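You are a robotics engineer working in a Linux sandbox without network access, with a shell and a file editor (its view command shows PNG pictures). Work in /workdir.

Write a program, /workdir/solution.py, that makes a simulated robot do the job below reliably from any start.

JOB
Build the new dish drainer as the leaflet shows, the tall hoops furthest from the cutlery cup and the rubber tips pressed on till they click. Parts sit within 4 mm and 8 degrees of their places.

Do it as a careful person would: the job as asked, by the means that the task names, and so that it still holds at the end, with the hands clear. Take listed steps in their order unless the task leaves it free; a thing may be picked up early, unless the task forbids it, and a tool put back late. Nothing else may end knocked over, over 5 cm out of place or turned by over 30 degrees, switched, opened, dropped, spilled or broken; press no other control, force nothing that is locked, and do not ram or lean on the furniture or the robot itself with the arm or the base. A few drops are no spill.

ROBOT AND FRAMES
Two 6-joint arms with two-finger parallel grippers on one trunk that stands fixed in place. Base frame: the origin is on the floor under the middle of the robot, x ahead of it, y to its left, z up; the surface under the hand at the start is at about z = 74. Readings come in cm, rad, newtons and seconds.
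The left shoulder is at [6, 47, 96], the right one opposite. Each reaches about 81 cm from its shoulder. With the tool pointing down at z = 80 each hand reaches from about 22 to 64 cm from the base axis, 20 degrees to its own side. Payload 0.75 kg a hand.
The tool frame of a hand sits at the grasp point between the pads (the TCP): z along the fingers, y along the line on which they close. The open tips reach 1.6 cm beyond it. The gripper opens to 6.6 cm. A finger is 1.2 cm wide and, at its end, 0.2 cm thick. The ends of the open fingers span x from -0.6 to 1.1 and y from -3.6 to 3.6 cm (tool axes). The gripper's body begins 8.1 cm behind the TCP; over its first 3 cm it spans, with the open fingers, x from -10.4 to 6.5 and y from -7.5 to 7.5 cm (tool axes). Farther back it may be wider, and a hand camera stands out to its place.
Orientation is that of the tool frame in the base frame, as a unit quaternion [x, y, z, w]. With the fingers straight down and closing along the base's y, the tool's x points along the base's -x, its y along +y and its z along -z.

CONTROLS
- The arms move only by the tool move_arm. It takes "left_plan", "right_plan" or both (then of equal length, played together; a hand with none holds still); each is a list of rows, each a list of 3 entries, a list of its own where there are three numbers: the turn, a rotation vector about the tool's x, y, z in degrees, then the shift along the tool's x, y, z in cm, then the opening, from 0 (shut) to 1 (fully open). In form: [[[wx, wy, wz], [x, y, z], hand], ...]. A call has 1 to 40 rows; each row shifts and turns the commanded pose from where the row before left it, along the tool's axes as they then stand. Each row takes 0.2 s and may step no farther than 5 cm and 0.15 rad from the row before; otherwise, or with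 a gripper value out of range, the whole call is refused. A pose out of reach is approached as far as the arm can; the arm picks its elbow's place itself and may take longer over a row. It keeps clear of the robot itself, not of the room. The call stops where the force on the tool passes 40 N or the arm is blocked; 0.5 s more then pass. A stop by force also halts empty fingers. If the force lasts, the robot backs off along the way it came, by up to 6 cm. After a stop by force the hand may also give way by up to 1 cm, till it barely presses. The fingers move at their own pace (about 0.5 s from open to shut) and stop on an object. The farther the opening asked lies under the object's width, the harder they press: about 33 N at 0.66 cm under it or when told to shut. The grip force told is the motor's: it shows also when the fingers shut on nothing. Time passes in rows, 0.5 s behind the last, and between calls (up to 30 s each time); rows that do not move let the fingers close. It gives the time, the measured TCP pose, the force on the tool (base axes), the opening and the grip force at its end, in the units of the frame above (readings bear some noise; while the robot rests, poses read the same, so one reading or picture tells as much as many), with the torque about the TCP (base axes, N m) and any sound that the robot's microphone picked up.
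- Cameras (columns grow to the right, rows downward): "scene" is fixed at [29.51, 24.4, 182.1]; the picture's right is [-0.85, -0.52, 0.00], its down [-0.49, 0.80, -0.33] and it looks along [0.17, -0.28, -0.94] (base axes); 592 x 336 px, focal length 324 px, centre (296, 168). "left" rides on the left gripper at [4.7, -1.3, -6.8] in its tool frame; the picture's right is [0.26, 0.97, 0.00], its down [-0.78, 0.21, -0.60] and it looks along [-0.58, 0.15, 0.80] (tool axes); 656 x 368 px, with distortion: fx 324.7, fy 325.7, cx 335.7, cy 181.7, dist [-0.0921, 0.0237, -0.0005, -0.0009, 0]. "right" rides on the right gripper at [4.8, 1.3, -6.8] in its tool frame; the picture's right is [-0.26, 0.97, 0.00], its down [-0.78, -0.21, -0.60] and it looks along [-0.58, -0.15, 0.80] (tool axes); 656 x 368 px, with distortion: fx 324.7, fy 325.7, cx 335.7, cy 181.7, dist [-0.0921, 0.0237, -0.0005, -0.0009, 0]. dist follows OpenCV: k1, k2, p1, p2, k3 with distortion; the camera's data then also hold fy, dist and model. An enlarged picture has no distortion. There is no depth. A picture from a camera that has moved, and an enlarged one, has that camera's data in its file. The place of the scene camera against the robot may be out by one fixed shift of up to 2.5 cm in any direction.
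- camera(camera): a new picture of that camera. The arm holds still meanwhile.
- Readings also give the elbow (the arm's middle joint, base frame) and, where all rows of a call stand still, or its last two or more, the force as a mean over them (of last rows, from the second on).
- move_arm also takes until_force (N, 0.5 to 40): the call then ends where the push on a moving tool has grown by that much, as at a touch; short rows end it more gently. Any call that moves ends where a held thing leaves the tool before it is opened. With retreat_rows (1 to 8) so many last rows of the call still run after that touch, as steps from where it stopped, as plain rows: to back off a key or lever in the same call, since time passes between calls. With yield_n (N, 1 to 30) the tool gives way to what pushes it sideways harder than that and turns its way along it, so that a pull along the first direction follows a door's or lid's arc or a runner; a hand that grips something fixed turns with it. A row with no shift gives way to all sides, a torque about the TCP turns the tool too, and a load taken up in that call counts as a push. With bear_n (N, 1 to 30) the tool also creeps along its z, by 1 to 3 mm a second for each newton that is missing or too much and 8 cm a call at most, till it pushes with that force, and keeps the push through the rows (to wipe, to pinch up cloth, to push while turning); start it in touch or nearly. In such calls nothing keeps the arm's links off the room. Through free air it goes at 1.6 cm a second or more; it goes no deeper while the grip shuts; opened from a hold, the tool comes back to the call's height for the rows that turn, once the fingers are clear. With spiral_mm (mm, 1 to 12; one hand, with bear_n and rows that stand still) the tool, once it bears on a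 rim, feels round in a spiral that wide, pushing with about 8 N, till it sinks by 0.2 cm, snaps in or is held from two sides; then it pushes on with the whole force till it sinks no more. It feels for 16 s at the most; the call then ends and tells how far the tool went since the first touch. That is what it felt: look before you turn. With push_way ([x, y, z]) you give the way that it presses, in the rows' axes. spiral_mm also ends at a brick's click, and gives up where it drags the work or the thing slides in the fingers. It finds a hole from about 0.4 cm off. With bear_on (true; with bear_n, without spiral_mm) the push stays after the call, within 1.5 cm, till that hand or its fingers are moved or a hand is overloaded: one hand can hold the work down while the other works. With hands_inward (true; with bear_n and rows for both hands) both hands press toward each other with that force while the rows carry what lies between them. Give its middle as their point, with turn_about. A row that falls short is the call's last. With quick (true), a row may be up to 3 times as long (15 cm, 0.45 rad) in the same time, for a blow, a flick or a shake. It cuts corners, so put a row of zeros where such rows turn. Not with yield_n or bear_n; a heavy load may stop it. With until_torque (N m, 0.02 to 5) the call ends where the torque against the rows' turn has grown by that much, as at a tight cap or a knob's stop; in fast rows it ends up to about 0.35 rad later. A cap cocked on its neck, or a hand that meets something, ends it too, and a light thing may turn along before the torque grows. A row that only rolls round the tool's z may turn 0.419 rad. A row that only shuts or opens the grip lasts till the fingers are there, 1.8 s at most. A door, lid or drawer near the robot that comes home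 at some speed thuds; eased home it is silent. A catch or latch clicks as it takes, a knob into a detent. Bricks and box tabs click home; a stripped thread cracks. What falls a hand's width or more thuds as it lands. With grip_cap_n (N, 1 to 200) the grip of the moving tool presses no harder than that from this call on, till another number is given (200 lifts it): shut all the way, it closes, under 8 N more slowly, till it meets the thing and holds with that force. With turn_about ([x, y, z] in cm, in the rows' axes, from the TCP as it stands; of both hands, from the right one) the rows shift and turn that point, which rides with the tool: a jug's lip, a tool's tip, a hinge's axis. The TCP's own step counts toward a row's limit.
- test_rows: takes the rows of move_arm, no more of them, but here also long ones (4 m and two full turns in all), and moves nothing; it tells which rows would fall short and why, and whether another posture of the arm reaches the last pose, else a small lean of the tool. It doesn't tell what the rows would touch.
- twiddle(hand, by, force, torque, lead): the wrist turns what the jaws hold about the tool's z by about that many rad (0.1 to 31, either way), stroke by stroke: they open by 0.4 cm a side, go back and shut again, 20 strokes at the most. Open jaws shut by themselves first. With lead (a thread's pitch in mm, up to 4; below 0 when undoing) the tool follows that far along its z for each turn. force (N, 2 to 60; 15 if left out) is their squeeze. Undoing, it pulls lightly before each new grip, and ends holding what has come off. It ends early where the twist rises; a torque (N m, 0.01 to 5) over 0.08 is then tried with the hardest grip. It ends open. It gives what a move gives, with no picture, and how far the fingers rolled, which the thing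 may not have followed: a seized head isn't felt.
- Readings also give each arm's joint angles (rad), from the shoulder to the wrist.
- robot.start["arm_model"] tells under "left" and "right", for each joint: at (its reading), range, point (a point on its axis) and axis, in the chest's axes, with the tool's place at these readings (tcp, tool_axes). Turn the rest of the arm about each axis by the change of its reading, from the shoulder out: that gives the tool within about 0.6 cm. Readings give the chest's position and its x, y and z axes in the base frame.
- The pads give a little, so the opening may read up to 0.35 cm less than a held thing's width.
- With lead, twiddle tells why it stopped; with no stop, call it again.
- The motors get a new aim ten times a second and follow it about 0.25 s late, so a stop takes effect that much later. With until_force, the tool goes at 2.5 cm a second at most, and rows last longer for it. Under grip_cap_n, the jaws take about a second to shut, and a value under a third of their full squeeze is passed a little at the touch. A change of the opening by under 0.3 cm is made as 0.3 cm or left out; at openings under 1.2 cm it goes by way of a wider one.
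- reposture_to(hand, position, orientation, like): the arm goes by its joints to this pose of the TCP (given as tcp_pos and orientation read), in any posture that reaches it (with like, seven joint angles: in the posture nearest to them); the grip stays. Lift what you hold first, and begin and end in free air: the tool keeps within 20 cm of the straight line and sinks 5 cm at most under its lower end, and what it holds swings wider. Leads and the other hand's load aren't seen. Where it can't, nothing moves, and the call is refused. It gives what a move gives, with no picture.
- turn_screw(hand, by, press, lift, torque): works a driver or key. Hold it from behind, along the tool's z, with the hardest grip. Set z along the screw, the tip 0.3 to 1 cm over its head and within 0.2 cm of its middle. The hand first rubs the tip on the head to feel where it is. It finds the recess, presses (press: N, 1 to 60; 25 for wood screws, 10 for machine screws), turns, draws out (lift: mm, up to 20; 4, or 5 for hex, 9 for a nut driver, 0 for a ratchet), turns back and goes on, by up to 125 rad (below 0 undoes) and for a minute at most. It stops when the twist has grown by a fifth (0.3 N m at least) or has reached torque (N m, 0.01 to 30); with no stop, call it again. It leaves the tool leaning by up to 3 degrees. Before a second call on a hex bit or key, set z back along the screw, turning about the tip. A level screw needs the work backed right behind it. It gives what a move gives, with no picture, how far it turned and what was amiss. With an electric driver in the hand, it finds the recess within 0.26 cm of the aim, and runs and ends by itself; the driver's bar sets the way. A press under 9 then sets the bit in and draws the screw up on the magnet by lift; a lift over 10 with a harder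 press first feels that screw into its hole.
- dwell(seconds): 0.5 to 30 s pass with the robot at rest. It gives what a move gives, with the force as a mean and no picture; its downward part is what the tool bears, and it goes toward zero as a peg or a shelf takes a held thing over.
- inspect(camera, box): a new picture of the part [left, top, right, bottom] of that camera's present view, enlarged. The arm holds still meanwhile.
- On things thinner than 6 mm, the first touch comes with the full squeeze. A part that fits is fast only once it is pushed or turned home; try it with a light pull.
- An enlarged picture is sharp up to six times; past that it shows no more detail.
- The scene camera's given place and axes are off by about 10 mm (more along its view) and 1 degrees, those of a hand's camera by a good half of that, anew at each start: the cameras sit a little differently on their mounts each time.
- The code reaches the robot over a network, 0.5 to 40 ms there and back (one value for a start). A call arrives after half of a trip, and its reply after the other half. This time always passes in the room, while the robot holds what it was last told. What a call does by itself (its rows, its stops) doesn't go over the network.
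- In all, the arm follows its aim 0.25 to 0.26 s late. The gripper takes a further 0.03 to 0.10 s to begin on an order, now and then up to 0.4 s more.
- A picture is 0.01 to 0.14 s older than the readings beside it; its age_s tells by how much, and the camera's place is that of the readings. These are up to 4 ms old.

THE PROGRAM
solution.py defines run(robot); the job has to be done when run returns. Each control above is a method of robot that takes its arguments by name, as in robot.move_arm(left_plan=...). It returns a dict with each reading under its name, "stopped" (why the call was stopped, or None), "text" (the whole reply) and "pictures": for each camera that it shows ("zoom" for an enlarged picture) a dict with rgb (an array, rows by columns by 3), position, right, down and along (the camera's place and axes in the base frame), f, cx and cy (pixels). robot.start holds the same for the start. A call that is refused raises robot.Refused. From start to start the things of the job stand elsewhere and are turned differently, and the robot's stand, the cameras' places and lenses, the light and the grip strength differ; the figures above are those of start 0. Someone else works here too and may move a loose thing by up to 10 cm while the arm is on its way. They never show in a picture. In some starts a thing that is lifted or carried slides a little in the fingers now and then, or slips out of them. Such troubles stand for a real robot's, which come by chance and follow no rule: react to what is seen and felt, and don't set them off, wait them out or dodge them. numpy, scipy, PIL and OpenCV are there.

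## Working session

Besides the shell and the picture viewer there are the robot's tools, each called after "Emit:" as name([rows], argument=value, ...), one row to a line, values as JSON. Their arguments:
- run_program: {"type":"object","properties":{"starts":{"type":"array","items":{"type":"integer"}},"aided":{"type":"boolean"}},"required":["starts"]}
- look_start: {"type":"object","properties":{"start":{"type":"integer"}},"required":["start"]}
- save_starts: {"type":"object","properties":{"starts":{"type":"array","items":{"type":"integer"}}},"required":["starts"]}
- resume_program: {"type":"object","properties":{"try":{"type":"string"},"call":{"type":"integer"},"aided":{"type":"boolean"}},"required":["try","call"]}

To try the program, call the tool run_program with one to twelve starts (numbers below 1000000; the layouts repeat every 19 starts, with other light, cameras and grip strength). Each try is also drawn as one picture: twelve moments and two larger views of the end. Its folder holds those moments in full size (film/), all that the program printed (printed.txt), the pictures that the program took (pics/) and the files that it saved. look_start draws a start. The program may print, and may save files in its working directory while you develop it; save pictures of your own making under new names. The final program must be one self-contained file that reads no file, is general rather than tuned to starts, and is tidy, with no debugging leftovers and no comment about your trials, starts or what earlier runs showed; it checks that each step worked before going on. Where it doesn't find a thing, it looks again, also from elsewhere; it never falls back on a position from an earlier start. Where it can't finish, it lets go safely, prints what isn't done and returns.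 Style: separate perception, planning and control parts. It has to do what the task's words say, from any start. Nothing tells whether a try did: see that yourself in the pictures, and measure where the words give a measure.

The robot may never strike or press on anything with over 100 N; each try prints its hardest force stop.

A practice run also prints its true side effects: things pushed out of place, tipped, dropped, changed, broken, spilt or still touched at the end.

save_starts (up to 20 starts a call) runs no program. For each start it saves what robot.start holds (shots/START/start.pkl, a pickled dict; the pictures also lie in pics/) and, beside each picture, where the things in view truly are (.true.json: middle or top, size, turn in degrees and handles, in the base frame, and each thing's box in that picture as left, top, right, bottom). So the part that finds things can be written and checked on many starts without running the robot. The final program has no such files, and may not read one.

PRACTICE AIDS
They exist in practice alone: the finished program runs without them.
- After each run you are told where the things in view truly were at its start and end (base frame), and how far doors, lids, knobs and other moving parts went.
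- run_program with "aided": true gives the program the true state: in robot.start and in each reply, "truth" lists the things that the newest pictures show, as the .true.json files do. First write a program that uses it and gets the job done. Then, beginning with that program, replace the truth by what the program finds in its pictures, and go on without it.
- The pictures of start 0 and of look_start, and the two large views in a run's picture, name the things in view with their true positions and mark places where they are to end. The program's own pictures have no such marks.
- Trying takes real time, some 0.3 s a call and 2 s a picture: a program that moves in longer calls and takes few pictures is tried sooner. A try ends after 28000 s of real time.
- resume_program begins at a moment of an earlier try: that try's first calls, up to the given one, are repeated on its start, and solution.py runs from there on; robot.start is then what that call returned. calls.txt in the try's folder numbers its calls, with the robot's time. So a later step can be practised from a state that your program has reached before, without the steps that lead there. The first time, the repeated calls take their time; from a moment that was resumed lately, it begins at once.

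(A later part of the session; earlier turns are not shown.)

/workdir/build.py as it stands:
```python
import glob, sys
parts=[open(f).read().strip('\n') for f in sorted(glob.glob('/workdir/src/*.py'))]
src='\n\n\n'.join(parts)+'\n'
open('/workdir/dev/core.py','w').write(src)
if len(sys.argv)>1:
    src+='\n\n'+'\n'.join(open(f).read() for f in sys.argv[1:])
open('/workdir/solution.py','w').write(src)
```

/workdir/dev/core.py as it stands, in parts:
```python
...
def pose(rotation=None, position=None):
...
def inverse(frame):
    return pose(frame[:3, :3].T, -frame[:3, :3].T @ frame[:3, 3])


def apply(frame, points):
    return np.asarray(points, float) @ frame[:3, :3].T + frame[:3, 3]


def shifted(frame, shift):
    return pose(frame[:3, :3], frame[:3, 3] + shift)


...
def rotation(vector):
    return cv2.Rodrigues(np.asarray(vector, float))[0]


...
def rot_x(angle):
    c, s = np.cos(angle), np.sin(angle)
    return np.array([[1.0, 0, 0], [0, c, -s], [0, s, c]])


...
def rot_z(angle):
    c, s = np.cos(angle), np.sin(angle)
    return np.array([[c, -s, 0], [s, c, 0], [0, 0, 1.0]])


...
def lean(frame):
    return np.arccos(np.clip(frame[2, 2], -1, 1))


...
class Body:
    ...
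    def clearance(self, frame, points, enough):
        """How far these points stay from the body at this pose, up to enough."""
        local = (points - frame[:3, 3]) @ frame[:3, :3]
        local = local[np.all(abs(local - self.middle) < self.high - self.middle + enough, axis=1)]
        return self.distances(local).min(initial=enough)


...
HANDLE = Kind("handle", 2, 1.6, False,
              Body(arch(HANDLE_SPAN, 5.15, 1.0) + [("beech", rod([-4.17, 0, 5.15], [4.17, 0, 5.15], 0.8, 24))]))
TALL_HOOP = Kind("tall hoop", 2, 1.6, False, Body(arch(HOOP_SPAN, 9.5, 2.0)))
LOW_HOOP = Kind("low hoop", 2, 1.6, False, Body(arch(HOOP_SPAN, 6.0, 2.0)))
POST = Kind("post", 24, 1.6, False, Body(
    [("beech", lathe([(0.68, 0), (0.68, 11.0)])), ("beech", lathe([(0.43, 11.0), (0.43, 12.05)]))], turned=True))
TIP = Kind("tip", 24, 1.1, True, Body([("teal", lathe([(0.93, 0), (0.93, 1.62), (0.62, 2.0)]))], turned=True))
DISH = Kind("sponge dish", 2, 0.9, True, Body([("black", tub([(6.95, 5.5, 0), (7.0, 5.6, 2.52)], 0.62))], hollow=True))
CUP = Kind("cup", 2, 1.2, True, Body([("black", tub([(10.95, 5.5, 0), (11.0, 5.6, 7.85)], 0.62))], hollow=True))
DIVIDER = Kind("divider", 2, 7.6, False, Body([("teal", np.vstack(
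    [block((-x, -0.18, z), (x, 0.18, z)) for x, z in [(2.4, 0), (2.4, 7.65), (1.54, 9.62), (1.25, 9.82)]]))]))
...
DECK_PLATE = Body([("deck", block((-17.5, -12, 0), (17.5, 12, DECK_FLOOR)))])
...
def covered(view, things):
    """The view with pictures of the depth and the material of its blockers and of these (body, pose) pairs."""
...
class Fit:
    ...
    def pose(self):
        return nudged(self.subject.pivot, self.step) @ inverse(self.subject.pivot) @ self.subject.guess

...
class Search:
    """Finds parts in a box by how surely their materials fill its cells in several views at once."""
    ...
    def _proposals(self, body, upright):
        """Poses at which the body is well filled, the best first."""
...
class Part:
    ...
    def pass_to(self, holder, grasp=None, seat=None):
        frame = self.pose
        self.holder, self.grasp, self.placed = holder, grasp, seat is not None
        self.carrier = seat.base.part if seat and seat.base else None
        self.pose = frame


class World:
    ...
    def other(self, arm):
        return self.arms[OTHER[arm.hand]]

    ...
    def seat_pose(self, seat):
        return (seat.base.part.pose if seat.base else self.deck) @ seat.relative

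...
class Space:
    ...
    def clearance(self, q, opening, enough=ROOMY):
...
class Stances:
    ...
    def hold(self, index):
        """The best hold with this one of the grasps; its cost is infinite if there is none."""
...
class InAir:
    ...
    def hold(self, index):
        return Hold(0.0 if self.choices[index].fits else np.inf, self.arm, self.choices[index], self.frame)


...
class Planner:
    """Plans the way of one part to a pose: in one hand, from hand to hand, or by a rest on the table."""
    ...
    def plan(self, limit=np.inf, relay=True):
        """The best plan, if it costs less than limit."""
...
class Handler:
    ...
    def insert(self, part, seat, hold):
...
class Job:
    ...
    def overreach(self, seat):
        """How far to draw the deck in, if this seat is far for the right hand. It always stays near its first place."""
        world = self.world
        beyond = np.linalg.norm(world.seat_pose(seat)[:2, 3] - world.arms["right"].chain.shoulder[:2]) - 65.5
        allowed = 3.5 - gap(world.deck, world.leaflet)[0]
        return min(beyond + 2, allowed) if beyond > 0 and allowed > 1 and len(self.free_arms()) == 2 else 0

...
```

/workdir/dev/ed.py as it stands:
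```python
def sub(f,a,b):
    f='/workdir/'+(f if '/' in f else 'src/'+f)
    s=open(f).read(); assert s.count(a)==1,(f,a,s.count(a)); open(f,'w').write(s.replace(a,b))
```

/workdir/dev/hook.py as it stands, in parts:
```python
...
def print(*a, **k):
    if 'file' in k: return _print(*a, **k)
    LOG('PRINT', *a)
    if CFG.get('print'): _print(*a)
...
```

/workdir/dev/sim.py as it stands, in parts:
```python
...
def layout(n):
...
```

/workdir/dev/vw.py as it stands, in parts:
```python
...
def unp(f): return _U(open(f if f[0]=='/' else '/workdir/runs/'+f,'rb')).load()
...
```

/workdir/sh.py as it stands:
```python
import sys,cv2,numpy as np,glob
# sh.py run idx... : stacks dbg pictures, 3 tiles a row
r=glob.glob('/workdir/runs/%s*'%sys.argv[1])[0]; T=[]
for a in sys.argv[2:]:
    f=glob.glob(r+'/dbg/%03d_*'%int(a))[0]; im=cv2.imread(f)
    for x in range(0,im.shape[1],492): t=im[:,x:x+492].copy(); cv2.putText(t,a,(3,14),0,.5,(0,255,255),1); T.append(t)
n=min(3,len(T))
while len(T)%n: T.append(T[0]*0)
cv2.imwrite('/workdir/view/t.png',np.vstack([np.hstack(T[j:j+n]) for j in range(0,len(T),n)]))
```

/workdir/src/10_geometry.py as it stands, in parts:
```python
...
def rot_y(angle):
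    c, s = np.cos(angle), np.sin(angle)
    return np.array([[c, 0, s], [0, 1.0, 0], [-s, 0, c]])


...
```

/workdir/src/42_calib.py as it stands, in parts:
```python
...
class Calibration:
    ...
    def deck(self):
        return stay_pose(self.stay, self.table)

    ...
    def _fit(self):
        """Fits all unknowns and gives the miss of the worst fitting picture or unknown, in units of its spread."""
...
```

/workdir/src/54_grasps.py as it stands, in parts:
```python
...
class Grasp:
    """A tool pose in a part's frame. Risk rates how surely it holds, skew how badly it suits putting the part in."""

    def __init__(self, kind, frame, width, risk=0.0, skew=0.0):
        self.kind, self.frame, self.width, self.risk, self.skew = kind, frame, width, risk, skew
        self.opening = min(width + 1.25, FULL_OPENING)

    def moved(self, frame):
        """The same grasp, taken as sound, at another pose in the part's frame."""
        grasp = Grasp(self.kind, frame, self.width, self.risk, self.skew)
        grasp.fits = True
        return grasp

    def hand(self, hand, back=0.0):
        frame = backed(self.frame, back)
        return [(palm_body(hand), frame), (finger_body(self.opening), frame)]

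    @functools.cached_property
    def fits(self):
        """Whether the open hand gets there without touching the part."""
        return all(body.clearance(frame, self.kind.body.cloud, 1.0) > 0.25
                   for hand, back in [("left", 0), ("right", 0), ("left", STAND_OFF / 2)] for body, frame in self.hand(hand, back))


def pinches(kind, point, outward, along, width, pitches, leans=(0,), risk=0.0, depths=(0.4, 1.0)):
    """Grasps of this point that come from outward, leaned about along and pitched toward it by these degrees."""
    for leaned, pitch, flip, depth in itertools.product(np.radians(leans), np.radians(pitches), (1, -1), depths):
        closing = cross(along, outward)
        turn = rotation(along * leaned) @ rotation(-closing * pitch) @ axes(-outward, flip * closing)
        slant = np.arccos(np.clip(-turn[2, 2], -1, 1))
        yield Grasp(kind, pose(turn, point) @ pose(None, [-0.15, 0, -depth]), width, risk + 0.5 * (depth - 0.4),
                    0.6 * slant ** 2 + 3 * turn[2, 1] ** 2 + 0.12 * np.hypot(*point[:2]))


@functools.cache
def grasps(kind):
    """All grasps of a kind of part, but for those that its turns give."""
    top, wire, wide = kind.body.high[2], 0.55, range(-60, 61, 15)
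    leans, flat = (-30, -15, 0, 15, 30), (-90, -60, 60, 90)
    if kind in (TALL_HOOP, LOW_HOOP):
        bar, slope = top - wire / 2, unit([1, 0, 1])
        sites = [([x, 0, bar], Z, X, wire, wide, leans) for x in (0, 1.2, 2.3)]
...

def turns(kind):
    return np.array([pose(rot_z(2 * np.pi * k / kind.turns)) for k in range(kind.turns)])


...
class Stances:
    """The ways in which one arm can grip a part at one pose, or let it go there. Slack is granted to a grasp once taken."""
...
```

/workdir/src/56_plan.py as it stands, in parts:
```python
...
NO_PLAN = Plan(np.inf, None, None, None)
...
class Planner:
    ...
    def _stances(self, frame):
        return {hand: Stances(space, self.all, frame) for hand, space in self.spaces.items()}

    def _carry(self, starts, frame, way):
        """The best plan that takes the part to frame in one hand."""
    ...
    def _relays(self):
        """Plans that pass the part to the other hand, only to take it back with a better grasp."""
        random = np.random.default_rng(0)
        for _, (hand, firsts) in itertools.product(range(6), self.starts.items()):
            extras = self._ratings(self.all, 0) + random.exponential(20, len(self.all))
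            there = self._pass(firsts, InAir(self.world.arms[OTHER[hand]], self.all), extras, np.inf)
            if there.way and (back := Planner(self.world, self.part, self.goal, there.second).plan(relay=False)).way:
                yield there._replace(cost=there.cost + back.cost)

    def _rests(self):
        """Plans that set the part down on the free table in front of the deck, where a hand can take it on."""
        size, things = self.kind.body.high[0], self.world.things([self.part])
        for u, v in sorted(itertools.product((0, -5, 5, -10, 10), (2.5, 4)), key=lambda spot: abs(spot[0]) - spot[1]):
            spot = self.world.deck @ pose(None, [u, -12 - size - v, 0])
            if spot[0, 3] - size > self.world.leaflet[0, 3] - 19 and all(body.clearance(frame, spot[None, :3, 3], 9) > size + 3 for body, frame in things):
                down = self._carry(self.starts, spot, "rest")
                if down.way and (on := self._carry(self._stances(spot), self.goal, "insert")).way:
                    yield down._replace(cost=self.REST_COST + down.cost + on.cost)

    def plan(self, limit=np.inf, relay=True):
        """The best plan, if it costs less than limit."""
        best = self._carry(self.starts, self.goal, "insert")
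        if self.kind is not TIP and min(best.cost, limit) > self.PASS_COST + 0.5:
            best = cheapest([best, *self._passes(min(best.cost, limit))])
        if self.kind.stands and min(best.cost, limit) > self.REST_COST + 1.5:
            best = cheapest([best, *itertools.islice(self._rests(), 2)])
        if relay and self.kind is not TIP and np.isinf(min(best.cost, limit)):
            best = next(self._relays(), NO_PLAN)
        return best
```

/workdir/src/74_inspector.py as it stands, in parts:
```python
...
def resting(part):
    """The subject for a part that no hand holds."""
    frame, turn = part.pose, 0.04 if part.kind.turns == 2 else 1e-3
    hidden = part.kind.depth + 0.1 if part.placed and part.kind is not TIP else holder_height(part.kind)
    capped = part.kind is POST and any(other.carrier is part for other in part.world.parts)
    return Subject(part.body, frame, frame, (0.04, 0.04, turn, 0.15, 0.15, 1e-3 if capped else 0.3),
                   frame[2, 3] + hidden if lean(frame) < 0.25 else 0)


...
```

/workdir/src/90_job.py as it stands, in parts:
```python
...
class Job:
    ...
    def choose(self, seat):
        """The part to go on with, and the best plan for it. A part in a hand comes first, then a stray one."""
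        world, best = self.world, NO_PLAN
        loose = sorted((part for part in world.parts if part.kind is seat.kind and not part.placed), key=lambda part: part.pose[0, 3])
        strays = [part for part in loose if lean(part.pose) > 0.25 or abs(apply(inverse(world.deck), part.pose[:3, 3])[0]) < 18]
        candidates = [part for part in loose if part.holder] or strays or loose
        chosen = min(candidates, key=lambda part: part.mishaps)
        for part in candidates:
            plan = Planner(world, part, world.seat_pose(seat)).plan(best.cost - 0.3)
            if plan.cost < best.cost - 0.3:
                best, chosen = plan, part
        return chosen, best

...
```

```bash
cd /workdir && python3 build.py >/dev/null && cd dev && cat > /tmp/t2.py <<'EOF'
import sys; sys.path.insert(0,'/workdir/dev')
from vw import *
import time,glob
K={k.name:k for k in (CUP,DISH,DIVIDER,POST,TIP,HANDLE,TALL_HOOP,LOW_HOOP)}
def bal(f):
    k=0; tot=0; net=0
    for o in f.outlines:
        m=f.matched[k:k+len(o.points)]; k+=len(o.points)
        tot+=m.sum(); net+=np.linalg.norm(o.normals[m].sum(axis=0))
    return 1-net/max(tot,1)
for f in sys.argv[2:]:
    views,low,name,things=unp(f)
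    s=Search(views,low,low+[36,36,14],low[2])
    for name in sys.argv[1].split(','):
        kind=K[name]; t=time.time()
        th=[t_ for t_ in things if t_[0] is not kind.body]
        for v in views: covered(v,th)
        F=sorted([s._fit(kind,g,False) for g in s._proposals(kind.body,True)[:8]+s._proposals(kind.body,False)[:22]],key=lambda f:-f.quality); out=[]
        for fit in F:
            m=apply(fit.pose,kind.body.middle)
            if fit.quality>0.45 and all(np.linalg.norm(m-o[0])>2 for o in out): out.append((m,fit))
        print(f[9:],name,*['%s l%.0f q%.2f b%.2f d%.2f|'%(o[0].round(0),np.degrees(lean(o[1].pose)),o[1].quality,bal(o[1]),o[1].doubt) for o in out],'t%.0f'%(time.time()-t),flush=True)
EOF
python3 /tmp/t2.py post 037_start81/search_001.pkl 037_start81/search_002.pkl 037_start80/search_017.pkl 037_start82/search_006.pkl 037_start82/search_024.pkl 037_start84/search_00{3,4,5,6}.pkl 037_start78/search_0{23,43,45,47,49,60}.pkl | cut -c1-330
```

```text
81/search_001.pkl post [ 40. -21.  75.] l89 q0.95 b0.07 d0.15| [ 37. -21.  75.] l89 q0.90 b0.04 d0.13| [ 34. -21.  75.] l90 q0.83 b0.02 d0.14| [ 34. -23.  74.] l89 q0.65 b0.01 d0.18| [ 37. -24.  74.] l90 q0.59 b0.01 d0.21| [ 19. -35.  80.] l2 q0.48 b0.00 d0.42| t2
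81/search_002.pkl post [ 34. -21.  76.] l85 q0.84 b0.05 d0.21| [ 34. -23.  78.] l91 q0.65 b0.01 d0.20| [ 33. -22.  77.] l109 q0.61 b0.09 d0.36| [ 20. -27.  80.] l3 q0.54 b0.01 d0.34| [ 23. -39.  75.] l86 q0.50 b0.01 d0.24| [ 20. -31.  80.] l4 q0.46 b0.01 d0.35| t3
80/search_017.pkl post [ 58. -35.  80.] l0 q1.29 b0.83 d0.10| [ 41. -19.  75.] l92 q0.90 b0.51 d0.18| [ 37. -18.  75.] l94 q0.79 b0.26 d0.18| [ 28. -26.  85.] l88 q0.57 b0.01 d0.22| [ 58. -15.  80.] l130 q0.53 b0.02 d0.44| [ 56. -14.  82.] l132 q0.51 b0.01 d0.30| t2
82/search_006.pkl post [ 53. -19.  76.] l90 q1.21 b0.01 d0.19| [ 50. -19.  76.] l91 q1.17 b0.01 d0.14| [ 62. -24.  82.] l0 q1.14 b0.69 d0.12| [ 62. -24.  80.] l180 q1.03 b0.70 d0.17| [ 57. -19.  76.] l90 q1.01 b0.03 d0.11| [ 58. -21.  78.] l116 q0.54 b0.37 d0.10| [ 61. -22.  80.] l141 q0.48 b0.50 d0.15| t2
82/search_024.pkl post [ 53. -19.  76.] l91 q1.01 b0.18 d0.13| [ 62. -24.  80.] l0 q0.98 b0.64 d0.11| [ 51. -19.  76.] l92 q0.94 b0.25 d0.14| [64.  6. 76.] l95 q0.85 b0.01 d0.24| [64.  3. 77.] l85 q0.82 b0.01 d0.24| [62.  5. 79.] l97 q0.58 b0.00 d0.30| t2
84/search_003.pkl post [61.  6. 76.] l91 q0.81 b0.01 d0.16| [42. 17. 75.] l90 q0.76 b0.02 d0.12| [49. 17. 75.] l91 q0.70 b0.01 d0.13| [55. 15. 75.] l90 q0.68 b0.02 d0.13| [53. 15. 76.] l90 q0.67 b0.01 d0.14| [51. 17. 75.] l91 q0.67 b0.01 d0.13| [47. 15. 75.] l91 q0.65 b0.02 d0.13| [46. 16. 76.] l89 q0.51 b0.02 d0.13| t2
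84/search_004.pkl post [50. 17. 76.] l88 q0.93 b0.02 d0.13| [53. 17. 76.] l89 q0.92 b0.01 d0.16| [47. 17. 76.] l87 q0.88 b0.01 d0.13| [48. 15. 75.] l89 q0.86 b0.02 d0.13| [44. 17. 76.] l84 q0.81 b0.36 d0.13| [41. 17. 75.] l90 q0.81 b0.01 d0.15| [45. 15. 75.] l90 q0.80 b0.01 d0.17| [36. 16. 81.] l10 q0.52 b0.06 d0.15| [26. 35. 81
84/search_005.pkl post [55. 15. 75.] l91 q0.80 b0.01 d0.15| [49. 15. 75.] l92 q0.79 b0.01 d0.14| [46. 15. 75.] l90 q0.73 b0.02 d0.14| [51. 15. 75.] l90 q0.72 b0.02 d0.12| [61. 10. 76.] l89 q0.67 b0.00 d0.21| [45. 17. 76.] l83 q0.62 b0.35 d0.12| [52. 16. 76.] l88 q0.58 b0.01 d0.14| t2
84/search_006.pkl post [49. 15. 75.] l88 q0.83 b0.02 d0.17| [27. 31. 75.] l88 q0.81 b0.02 d0.18| [27. 28. 75.] l86 q0.81 b0.02 d0.19| [41. 17. 75.] l89 q0.80 b0.02 d0.15| [44. 17. 75.] l88 q0.78 b0.02 d0.16| [46. 17. 75.] l88 q0.74 b0.01 d0.18| [27. 30. 77.] l91 q0.59 b0.01 d0.20| [27. 32. 77.] l91 q0.58 b0.01 d0.23| t2
78/search_023.pkl post [53. 14. 76.] l91 q0.81 b0.02 d0.17| [37. 24. 76.] l91 q0.70 b0.01 d0.14| [40. 24. 76.] l92 q0.67 b0.01 d0.15| [35. 24. 76.] l91 q0.67 b0.01 d0.15| [24. 37. 80.] l1 q0.50 b0.03 d0.46| [51. 16. 78.] l134 q0.48 b0.09 d0.19| t2
78/search_043.pkl post [45. 26. 74.] l88 q1.12 b0.65 d0.14| [47. 26. 74.] l88 q1.12 b0.68 d0.17| [46. 24. 76.] l90 q1.12 b0.64 d0.18| [44. 24. 76.] l90 q1.05 b0.62 d0.15| [50. 25. 75.] l95 q0.94 b0.80 d0.40| [53. 23. 76.] l58 q0.88 b0.59 d0.34| [42. 25. 75.] l80 q0.83 b0.63 d0.15| [52. 21. 78.] l57 q0.72 b0.51 d0.33| [51. 19. 79
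78/search_045.pkl post [51. 24. 76.] l111 q1.00 b0.81 d0.34| [52. 12. 78.] l113 q0.65 b0.09 d0.21| [49. 10. 84.] l121 q0.59 b0.37 d0.25| [51. 13. 80.] l134 q0.55 b0.03 d0.20| [51. 12. 81.] l142 q0.50 b0.07 d0.20| t3
78/search_047.pkl post [ 35. -13.  76.] l90 q1.01 b0.35 d0.13| [ 37. -13.  76.] l90 q0.80 b0.25 d0.14| [ 21. -12.  80.] l1 q0.49 b0.00 d0.47| t2
78/search_049.pkl post [44. 24. 76.] l95 q1.45 b0.70 d0.33| [45. 26. 75.] l96 q1.39 b0.67 d0.31| [46. 23. 76.] l92 q1.38 b0.65 d0.19| [41. 22. 77.] l58 q1.28 b0.75 d0.20| [48. 26. 75.] l91 q1.26 b0.54 d0.19| [48. 23. 76.] l89 q1.15 b0.58 d0.19| [50. 26. 75.] l90 q1.06 b0.45 d0.21| [50. 24. 76.] l75 q0.99 b0.76 d0.23| t1
78/search_060.pkl post [53.  4. 77.] l89 q0.81 b0.01 d0.19| [53.  7. 77.] l89 q0.81 b0.01 d0.18| [51.  7. 78.] l65 q0.54 b0.01 d0.33| t2
```

```bash
cd /workdir && cat > dev/mc.py <<'EOF'
"""offline: is there a plan for parts that lie at random places?  mc.py kindindex.. """
from sim import *
import collections
def lying(w,kind,r,part):
    for _ in range(500):
        side=1 if kind in (HANDLE,TALL_HOOP,LOW_HOOP) else -1
        u=r.uniform(-42,8) if side>0 else r.uniform(-10,42); v=r.uniform(-17,13)
        ondeck=abs(u)<17.5 and abs(v)<12
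        rest=rot_x(np.pi/2*r.choice([-1,1]))
        if kind is TIP: rest=rot_x(r.choice([0,1,1,1,2])*np.pi/2)
        if kind.body.hollow: rest=[np.eye(3),rot_x(np.pi/2),rot_x(np.pi),rotation(Y*np.pi/2)][r.integers(4)]
        tilt=rotation(r.normal(size=3)*(0.15 if (ondeck or abs(u)>22) and not kind.stands and r.random()<.6 else 0))
        F=pose(rot_z(r.uniform(0,7))@tilt@rest,[0,0,0]); F=shifted(F,apply(w.deck,[u,v,0])-apply(F,kind.body.middle))
        F=shifted(F,Z*(74+(1.4 if ondeck else .4*(abs(u)>20))-apply(F,kind.body.corners)[:,2].min()))
        pts=apply(F,kind.body.cloud)
        if apply(inverse(w.deck),pts)[:,1].max()>14: continue
        for k in range(6):
            if all(b.clearance(f,pts+Z*k*.3,1)>0 for b,f in w.things([part])+[(DECK_PLATE,w.deck)] if k or b is not DECK_PLATE or not ondeck): return shifted(F,Z*k*.3)
def case(n,k,seed):
    job=layout(n); w=job.world; r=np.random.default_rng(seed)
    for seat in job.seats[:k]:
        part=min((p for p in w.parts if p.kind is seat.kind and not p.placed),key=lambda p:p.pose[0,3])
        part.pass_to(None,seat=seat); part.pose=w.seat_pose(seat); seat.part=part
    seat=job.seats[k]; part=min((p for p in w.parts if p.kind is seat.kind and not p.placed),key=lambda p:p.pose[0,3])
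    if seat.kind is DISH and (d:=job.overreach(seat)): w.deck=shifted(w.deck,-d*w.deck[:3,1])
    part.pose=lying(w,seat.kind,r,part)
    return job,seat,part
if __name__=='__main__':
  for k in map(int,sys.argv[2:]):
    res=collections.Counter(); T=[]
    for s in range(int(sys.argv[1])):
        job,seat,part=case((s*7+k)%19,k,s*20+k); w=job.world; t=time.time()
        pl=Planner(w,part,w.seat_pose(seat)); plan=pl.plan(); T.append(time.time()-t)
        if plan.way: res[plan.way]+=1
        else:
            us=[int(np.isfinite(st.least).sum()) for st in pl.starts.values()]
            ok=[sum(np.isfinite(st.hold(i).cost) for i in range(len(st.choices))) for st in pl.starts.values()]
            res['nopick' if not sum(ok) else 'noway']+=1
            print('   ',s,apply(inverse(w.deck)@part.pose,part.body.middle).round(1),'x%.0f lean %.0f'%(part.pose[0,3],np.degrees(lean(part.pose))),us,ok,flush=True)
    print(seat.kind.name,dict(res),'t %.1f max %.0f'%(np.mean(T),max(T)),flush=True)
EOF
cd dev; (timeout 560 python3 mc.py 16 1 4 8 11 > /tmp/a.txt 2>&1 &); timeout 560 python3 mc.py 16 14 16 17 18 > /tmp/b.txt 2>&1; sleep 5; cat /tmp/a.txt /tmp/b.txt
```

```text
    13 [-24.8   0.1   1.4] x52 lean 95 [9, 0] [np.int64(0), np.int64(0)]
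handle {'pass': 14, 'insert': 1, 'nopick': 1} t 0.6 max 2
    2 [-35.9  -9.3   1.8] x27 lean 100 [36, 0] [np.int64(0), np.int64(0)]
    3 [ 5.2 -1.3  3.2] x48 lean 90 [0, 0] [np.int64(0), np.int64(0)]
    5 [-9.8  7.7  1.7] x69 lean 90 [0, 0] [np.int64(0), np.int64(0)]
    8 [-36.9 -14.9   0.7] x27 lean 90 [8, 0] [np.int64(0), np.int64(0)]
    10 [-15.2   7.4   3.2] x54 lean 81 [165, 86] [np.int64(0), np.int64(0)]
tall hoop {'pass': 10, 'nopick': 5, 'insert': 1} t 1.0 max 4
    6 [-16.5  -4.6   1.7] x45 lean 90 [7, 0] [np.int64(0), np.int64(0)]
    7 [-10.1  -0.5   3.2] x44 lean 90 [2, 2] [np.int64(0), np.int64(0)]
    11 [-8.9 -3.5  4.2] x52 lean 90 [37, 37] [np.int64(0), np.int64(0)]
    14 [-5.3 -6.1  4. ] x48 lean 88 [23, 30] [np.int64(0), np.int64(0)]
    15 [-7.7 -0.5  3.2] x39 lean 90 [6, 0] [np.int64(0), np.int64(0)]
low hoop {'pass': 11, 'nopick': 5} t 1.1 max 2
    4 [ 4.7 10.3  2.8] x67 lean 94 [0, 0] [np.int64(0), np.int64(0)]
    6 [21.9  2.6  1.1] x53 lean 90 [0, 12] [np.int64(0), np.int64(0)]
    9 [-3.3 -0.   3.6] x36 lean 90 [0, 18] [np.int64(0), np.int64(0)]
    0 [33.2 -6.2  1.3] x52 lean 90 [0, 30] [np.int64(0), np.int64(0)]
    1 [35.2 13.   1.4] x58 lean 180 [0, 11] [np.int64(0), np.int64(5)]
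    2 [ 1.6 -1.4  2.4] x52 lean 0 [0, 32] [np.int64(0), np.int64(0)]
    3 [28.9 12.1  1.3] x61 lean 90 [0, 25] [np.int64(0), np.int64(0)]
    4 [2.5 6.7 2.3] x55 lean 90 [2, 0] [np.int64(0), np.int64(0)]
    5 [ 27.9 -12.7   1.3] x41 lean 90 [0, 38] [np.int64(0), np.int64(0)]
    6 [ 29.7 -15.4   1.3] x29 lean 90 [0, 32] [np.int64(0), np.int64(7)]
    7 [20.4  2.8  1.3] x58 lean 90 [0, 20] [np.int64(0), np.int64(0)]
    8 [37.9  8.   1.4] x57 lean 180 [0, 11] [np.int64(0), np.int64(4)]
    9 [35.   9.   1.3] x67 lean 90 [0, 16] [np.int64(0), np.int64(1)]
    10 [-5.1 -4.4  2.4] x44 lean 0 [32, 28] [np.int64(0), np.int64(0)]
    11 [31.6 -3.5  1.3] x53 lean 90 [0, 32] [np.int64(0), np.int64(8)]
    12 [13.1 -1.3  3.5] x41 lean 90 [0, 34] [np.int64(0), np.int64(9)]
    13 [ 40.8 -10.1   1.3] x30 lean 90 [0, 40] [np.int64(0), np.int64(10)]
    15 [ 5.  10.1  2.3] x51 lean 90 [0, 20] [np.int64(0), np.int64(0)]
tip {'nopick': 8, 'noway': 7, 'insert': 1} t 1.2 max 5
    3 [ 40.3 -10.3   3.2] x35 lean 90 [0, 77] [np.int64(0), np.int64(0)]
    5 [-1.   9.3  4.9] x58 lean 90 [395, 0] [np.int64(0), np.int64(0)]
    8 [ 37.3 -12.6   3.9] x39 lean 90 [0, 265] [np.int64(0), np.int64(63)]
    9 [35.9 -4.5  1.7] x36 lean 180 [0, 0] [np.int64(0), np.int64(0)]
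    13 [ 32.7 -15.2   3.2] x31 lean 90 [0, 236] [np.int64(0), np.int64(8)]
    14 [ -7.4 -16.8   2.8] x30 lean 90 [33, 24] [np.int64(0), np.int64(0)]
    15 [ 41.8 -15.4   3.9] x34 lean 90 [0, 341] [np.int64(0), np.int64(27)]
sponge dish {'pass': 4, 'insert': 5, 'nopick': 4, 'noway': 3} t 1.2 max 3
    0 [ 33.9 -12.2   4.3] x27 lean 180 [0, 0] [np.int64(0), np.int64(0)]
    4 [25.1 -4.   4.3] x48 lean 180 [0, 0] [np.int64(0), np.int64(0)]
    5 [ 35.5 -12.3   4.3] x46 lean 180 [0, 0] [np.int64(0), np.int64(0)]
    8 [ 37.2 -12.5   4.3] x36 lean 180 [0, 0] [np.int64(0), np.int64(0)]
    10 [34.6  4.8  4.3] x59 lean 180 [0, 0] [np.int64(0), np.int64(0)]
    11 [  7.2 -16.8   4.3] x23 lean 90 [0, 126] [np.int64(0), np.int64(0)]
    12 [ 16.3 -15.5   5.4] x39 lean 180 [0, 0] [np.int64(0), np.int64(0)]
    14 [ 41.5 -16.4   3.2] x39 lean 90 [0, 78] [np.int64(0), np.int64(0)]
cup {'nopick': 8, 'insert': 8} t 0.2 max 1
    0 [ 14.7 -13.3   1.7] x31 lean 90 [0, 4] [np.int64(0), np.int64(0)]
    2 [19.1 11.3  1.7] x60 lean 90 [0, 0] [np.int64(0), np.int64(0)]
    3 [20.2  3.2  1.8] x66 lean 90 [0, 0] [np.int64(0), np.int64(0)]
    6 [19.8  6.6  1.7] x44 lean 90 [0, 4] [np.int64(0), np.int64(0)]
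    8 [ 29.6 -15.6   0.6] x20 lean 90 [0, 2] [np.int64(0), np.int64(0)]
    11 [26.4 -4.   0.6] x45 lean 90 [0, 4] [np.int64(0), np.int64(4)]
    13 [ 26.4 -13.1   0.6] x42 lean 90 [0, 4] [np.int64(0), np.int64(4)]
    15 [39.9  5.9  0.6] x60 lean 90 [0, 4] [np.int64(0), np.int64(2)]
divider {'nopick': 5, 'insert': 1, 'pass': 7, 'noway': 3} t 0.2 max 1
```

```bash
cd /workdir && cat /tmp/a.txt | tail -12 | sed 's/np.int64//g'; cat src/10_geometry.py src/00_head.py | head -120
```

```text
    7 [-10.1  -0.5   3.2] x44 lean 90 [2, 2] [(0), (0)]
    11 [-8.9 -3.5  4.2] x52 lean 90 [37, 37] [(0), (0)]
    14 [-5.3 -6.1  4. ] x48 lean 88 [23, 30] [(0), (0)]
    15 [-7.7 -0.5  3.2] x39 lean 90 [6, 0] [(0), (0)]
low hoop {'pass': 11, 'nopick': 5} t 1.1 max 2
    4 [ 4.7 10.3  2.8] x67 lean 94 [0, 0] [(0), (0)]
    6 [21.9  2.6  1.1] x53 lean 90 [0, 12] [(0), (0)]
    9 [-3.3 -0.   3.6] x36 lean 90 [0, 18] [(0), (0)]
    11 [ -4.8 -13.3   2.2] x35 lean 90 [20, 18] [(0), (0)]
    12 [-2.6 -3.4  2.3] x46 lean 93 [17, 28] [(0), (0)]
    14 [ 0.  -2.5  3.2] x47 lean 79 [31, 101] [(0), (0)]
post {'pass': 10, 'nopick': 6} t 0.9 max 3
# ======================================================================================
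# Geometry
# ======================================================================================
def pose(rotation=None, position=None):
    result = np.eye(4)
    if rotation is not None:
        result[:3, :3] = rotation
    if position is not None:
        result[:3, 3] = position
    return result


def inverse(frame):
    return pose(frame[:3, :3].T, -frame[:3, :3].T @ frame[:3, 3])


def apply(frame, points):
    return np.asarray(points, float) @ frame[:3, :3].T + frame[:3, 3]


def shifted(frame, shift):
    return pose(frame[:3, :3], frame[:3, 3] + shift)


def backed(tool, distance):
    return shifted(tool, -distance * tool[:3, 2])


def rotation(vector):
    return cv2.Rodrigues(np.asarray(vector, float))[0]


def rotation_vector(matrix):
    return Rotation.from_matrix(matrix).as_rotvec()


def rot_x(angle):
    c, s = np.cos(angle), np.sin(angle)
    return np.array([[1.0, 0, 0], [0, c, -s], [0, s, c]])


def rot_y(angle):
    c, s = np.cos(angle), np.sin(angle)
    return np.array([[c, 0, s], [0, 1.0, 0], [-s, 0, c]])


def rot_z(angle):
    c, s = np.cos(angle), np.sin(angle)
    return np.array([[c, -s, 0], [s, c, 0], [0, 0, 1.0]])


def unit(vector):
    vector = np.asarray(vector, float)
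    return vector / np.maximum(np.linalg.norm(vector, axis=-1, keepdims=True), 1e-12)


def cross(a, b):
    return np.array([a[1] * b[2] - a[2] * b[1], a[2] * b[0] - a[0] * b[2], a[0] * b[1] - a[1] * b[0]])


def axes(z_axis, y_axis):
    """The rotation with this z axis and a y axis as near to the given one as can be."""
    z_axis = unit(z_axis)
    y_axis = unit(y_axis - z_axis * np.dot(y_axis, z_axis))
    return np.column_stack([cross(y_axis, z_axis), y_axis, z_axis])


def nudged(frame, step):
    """The frame turned by step[:3] and shifted by step[3:6], both in its own axes."""
    return frame @ pose(rotation(step[:3]), step[3:6])


def between(start, end, share):
    turn = rotation_vector(start[:3, :3].T @ end[:3, :3])
    return pose(start[:3, :3] @ rotation(turn * share), start[:3, 3] + (end[:3, 3] - start[:3, 3]) * share)


def gap(a, b):
    """Distance and angle between two poses."""
    cosine = (np.trace(a[:3, :3].T @ b[:3, :3]) - 1) / 2
    return np.linalg.norm(a[:3, 3] - b[:3, 3]), np.arccos(np.clip(cosine, -1, 1))


def heading(frame):
    return np.arctan2(frame[1, 0], frame[0, 0])


def lean(frame):
    return np.arccos(np.clip(frame[2, 2], -1, 1))


def wrapped(angle, period=2 * np.pi):
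    return (angle + period / 2) % period - period / 2


def bearing(azimuth, tilt):
    """The direction that leans by tilt from straight down toward this azimuth."""
    return np.array([np.cos(azimuth) * np.sin(tilt), np.sin(azimuth) * np.sin(tilt), -np.cos(tilt)])
"""Builds the dish drainer with two arms, in the order of its leaflet.

Lengths are in cm and angles in rad; poses are 4 x 4 matrices in the base frame.
"""
import collections
import contextlib
import copy
import functools
import itertools

import cv2
import numpy as np
from scipy import ndimage
from scipy.optimize import least_squares
from scipy.spatial import ConvexHull, cKDTree
from scipy.spatial.transform import Rotation

HANDS = ("left", "right")
OTHER = {"left": "right", "right": "left"}
SIDE = {"left": -1, "right": 1}
X, Y, Z = np.eye(3)
FULL_OPENING = 6.6
```

```bash
cd /workdir && python3 - <<'EOF'
import sys,re; sys.path.insert(0,'dev')
from ed import sub
sub('54_grasps.py','''def turns(kind):''','''@functools.cache
def grasps_when_fallen(kind):
    """All grasps of a kind of part, with those that suit it when it lies on its side or upside down."""
    top, slight, flat = kind.body.high[2], (-40, -20, 0, 20, 40), [*range(-135, -44, 15), *range(45, 136, 15)]
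    if kind in (TALL_HOOP, LOW_HOOP):
        places = [([x, 0, top - 0.275], Z, X) for x in (0, 2)] + [([4.5, 0, z], X, Z) for z in (1.2, top - 2.8)]
        sites = [(*place, 0.55, slight, flat, 0.5, (1.4,)) for place in places]
    elif kind is HANDLE:
        sites = [([x, 0, top - 0.8], Z, X, 1.6, slight, flat, 0.3, (1.1,)) for x in (0, 3)]
        sites += [([5.5, 0, 1.5], X, Z, 0.55, slight, flat, 0.8, (1.4,))]
    elif kind is POST:
        sites = [([0, 0, z], X, Z, 1.36, range(-60, 61, 15), (0,), 0.2, (1.35,)) for z in (10.2, 8.5, 6.3, 3.8, 1.2)]
    elif kind is TIP:
        sites = [([0, 0, 1.0], X, Z, 1.86, range(-90, 91, 10), (0,), 0.2, (1.15, 1.35))]
    elif kind is DIVIDER:
        sites = [([0, 0, z], Y, Z, 4.8, range(-30, 31, 15), (0,), 0.7, (1.55,)) for z in (1.2, 7.0)]
    else:
        length, width = 2 * kind.body.high[:2]
        sites = [([x, 0, 0.8], -Z, X, width, range(-45, 46, 15), (0,), 0.5, (0.6,)) for x in (0, length / 3)]
        sites += [([length / 2 - 0.8, 0, top / 2], X, Z, width, range(-45, 46, 15), (0,), 0.5, (0.6,))]
    return grasps(kind) + [grasp for site in sites for grasp in pinches(kind, *site)]


def turns(kind):''')
sub('56_plan.py','''        return {hand: Stances(space, self.all, frame) for hand, space in self.spaces.items()}
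''','''        choices = grasps_when_fallen(self.kind) if fallen(frame) else self.all
        return {hand: Stances(space, choices, frame, 0.1 * fallen(frame)) for hand, space in self.spaces.items()}
''')
sub('56_plan.py','''    def _rests(self):
        """Plans that set the part down on the free table in front of the deck, where a hand can take it on."""
        size, things = self.kind.body.high[0], self.world.things([self.part])
        for u, v in sorted(itertools.product((0, -5, 5, -10, 10), (2.5, 4)), key=lambda spot: abs(spot[0]) - spot[1]):
            spot = self.world.deck @ pose(None, [u, -12 - size - v, 0])
            if spot[0, 3] - size > self.world.leaflet[0, 3] - 19 and all(body.clearance(frame, spot[None, :3, 3], 9) > size + 3 for body, frame in things):
                down = self._carry(self.starts, spot, "rest")
                if down.way and (on := self._carry(self._stances(spot), self.goal, "insert")).way:
                    yield down._replace(cost=self.REST_COST + down.cost + on.cost)
''','''    def _set_downs(self, turn):
        """Plans that set the part down, so turned against the deck, on the free table in front of that."""
        world, corners = self.world, self.kind.body.corners @ turn.T
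        low, high = corners.min(axis=0), corners.max(axis=0)
        for u, v in sorted(itertools.product((0, -5, 5, -10, 10), (2.5, 4)), key=lambda spot: abs(spot[0]) - spot[1]):
            spot = world.deck @ pose(turn, [u - (low[0] + high[0]) / 2, -12 - v - high[1], -low[2]])
            outline = apply(spot, self.kind.body.box)
            if outline[:, 0].min() > world.leaflet[0, 3] - 19 and all(
                    body.clearance(frame, outline, 9) > 2.3 for body, frame in world.things([self.part])):
                if (down := self._carry(self.starts, spot, "rest")).way:
                    yield down

    def _rests(self):
        """Plans that stand the part on the table, where a hand can take it on."""
        for down in self._set_downs(np.eye(3)):
            if (on := self._carry(self._stances(down.second.frame), self.goal, "insert")).way:
                yield down._replace(cost=self.REST_COST + down.cost + on.cost)

    def _layings(self):
        """Plans that lay a fallen part on its side, at a place and in a direction from which it can be taken on."""
        for yaw, side in itertools.product(np.radians(range(0, 360, 45)), (rot_x(np.pi / 2), rot_y(np.pi / 2))):
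            if self.kind.body.hollow or side[0, 0] > 0.5:
                for down in itertools.islice(self._set_downs(rot_z(yaw) @ side), 0, None, 3):
                    on = copy.copy(self)
                    on.starts = self._stances(down.second.frame)
                    if (onward := on.plan(roundabout=False)).way:
                        yield down._replace(cost=self.REST_COST + down.cost + onward.cost)
''')
sub('56_plan.py','''    def plan(self, limit=np.inf, relay=True):
        """The best plan, if it costs less than limit."""''','''    def plan(self, limit=np.inf, roundabout=True):
        """The best plan, if it costs less than limit. Roundabout ways are sought only where there is no other."""''')
sub('56_plan.py','''        if relay and self.kind is not TIP and np.isinf(min(best.cost, limit)):
            best = next(self._relays(), NO_PLAN)
''','''        if roundabout and np.isinf(min(best.cost, limit)):
            best = next(itertools.chain(self._relays() if self.kind is not TIP else (),
                                        self._layings() if fallen(self.part.pose) else ()), NO_PLAN)
''')
sub('56_plan.py','.plan(relay=False)','.plan(roundabout=False)')
sub('10_geometry.py','''def wrapped(''','''def fallen(frame):
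    return lean(frame) > 0.25


def wrapped(''')
sub('90_job.py','if lean(part.pose) > 0.25 or','if fallen(part.pose) or')
sub('74_inspector.py','frame[2, 3] + hidden if lean(frame) < 0.25 else 0)','0 if fallen(frame) else frame[2, 3] + hidden)')
EOF
python3 build.py >/dev/null; cd dev; sed -i 's/ok=\[sum(/ok=[int(sum(/; s/for i in range(len(st.choices))) for st/for i in range(len(st.choices)))) for st/' mc.py; timeout 560 python3 mc.py 16 1 4 8 11 > /tmp/a.txt 2>&1 & cd /workdir/dev; timeout 560 python3 mc.py 16 14 16 17 18 > /tmp/b.txt 2>&1; wait; cat /tmp/a.txt /tmp/b.txt
```

```text
handle {'pass': 15, 'insert': 1} t 0.7 max 1
    5 [-9.8  7.7  1.7] x69 lean 90 [5, 0] [0, 0]
tall hoop {'pass': 14, 'nopick': 1, 'insert': 1} t 1.0 max 2
    7 [-10.1  -0.5   3.2] x44 lean 90 [20, 20] [0, 0]
    11 [-8.9 -3.5  4.2] x52 lean 90 [141, 191] [0, 0]
    15 [-7.7 -0.5  3.2] x39 lean 90 [60, 9] [0, 0]
low hoop {'pass': 13, 'nopick': 3} t 1.7 max 6
    6 [21.9  2.6  1.1] x53 lean 90 [0, 86] [0, 0]
    9 [-3.3 -0.   3.6] x36 lean 90 [39, 93] [0, 0]
    12 [-2.6 -3.4  2.3] x46 lean 93 [75, 105] [0, 0]
    14 [ 0.  -2.5  3.2] x47 lean 79 [73, 171] [0, 0]
post {'insert': 3, 'pass': 9, 'nopick': 4} t 2.3 max 8
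    0 [33.2 -6.2  1.3] x52 lean 90 [0, 84] [0, 0]
    2 [ 1.6 -1.4  2.4] x52 lean 0 [0, 32] [0, 0]
    3 [28.9 12.1  1.3] x61 lean 90 [0, 81] [0, 0]
    4 [2.5 6.7 2.3] x55 lean 90 [32, 27] [0, 0]
    7 [20.4  2.8  1.3] x58 lean 90 [0, 72] [0, 0]
    10 [-5.1 -4.4  2.4] x44 lean 0 [32, 28] [0, 0]
    15 [ 5.  10.1  2.3] x51 lean 90 [6, 62] [0, 0]
tip {'nopick': 7, 'rest': 8, 'insert': 1} t 10.6 max 32
    3 [ 40.3 -10.3   3.2] x35 lean 90 [0, 79] [0, 0]
    5 [-1.   9.3  4.9] x58 lean 90 [401, 0] [0, 0]
    8 [ 37.3 -12.6   3.9] x39 lean 90 [0, 305] [0, 86]
    9 [35.9 -4.5  1.7] x36 lean 180 [0, 33] [0, 7]
    13 [ 32.7 -15.2   3.2] x31 lean 90 [0, 240] [0, 8]
    14 [ -7.4 -16.8   2.8] x30 lean 90 [35, 25] [0, 0]
    15 [ 41.8 -15.4   3.9] x34 lean 90 [0, 386] [0, 46]
sponge dish {'rest': 4, 'insert': 5, 'nopick': 3, 'noway': 4} t 1.6 max 4
    11 [  7.2 -16.8   4.3] x23 lean 90 [0, 137] [0, 0]
    14 [ 41.5 -16.4   3.2] x39 lean 90 [0, 89] [0, 0]
cup {'pass': 6, 'insert': 8, 'nopick': 2} t 0.2 max 1
    2 [19.1 11.3  1.7] x60 lean 90 [0, 2] [0, 0]
    3 [20.2  3.2  1.8] x66 lean 90 [0, 8] [0, 0]
divider {'pass': 10, 'insert': 4, 'nopick': 2} t 0.1 max 0
```

```bash
cd /workdir && python3 sh.py 037_start81 1 2
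```

```text
(no output)
```

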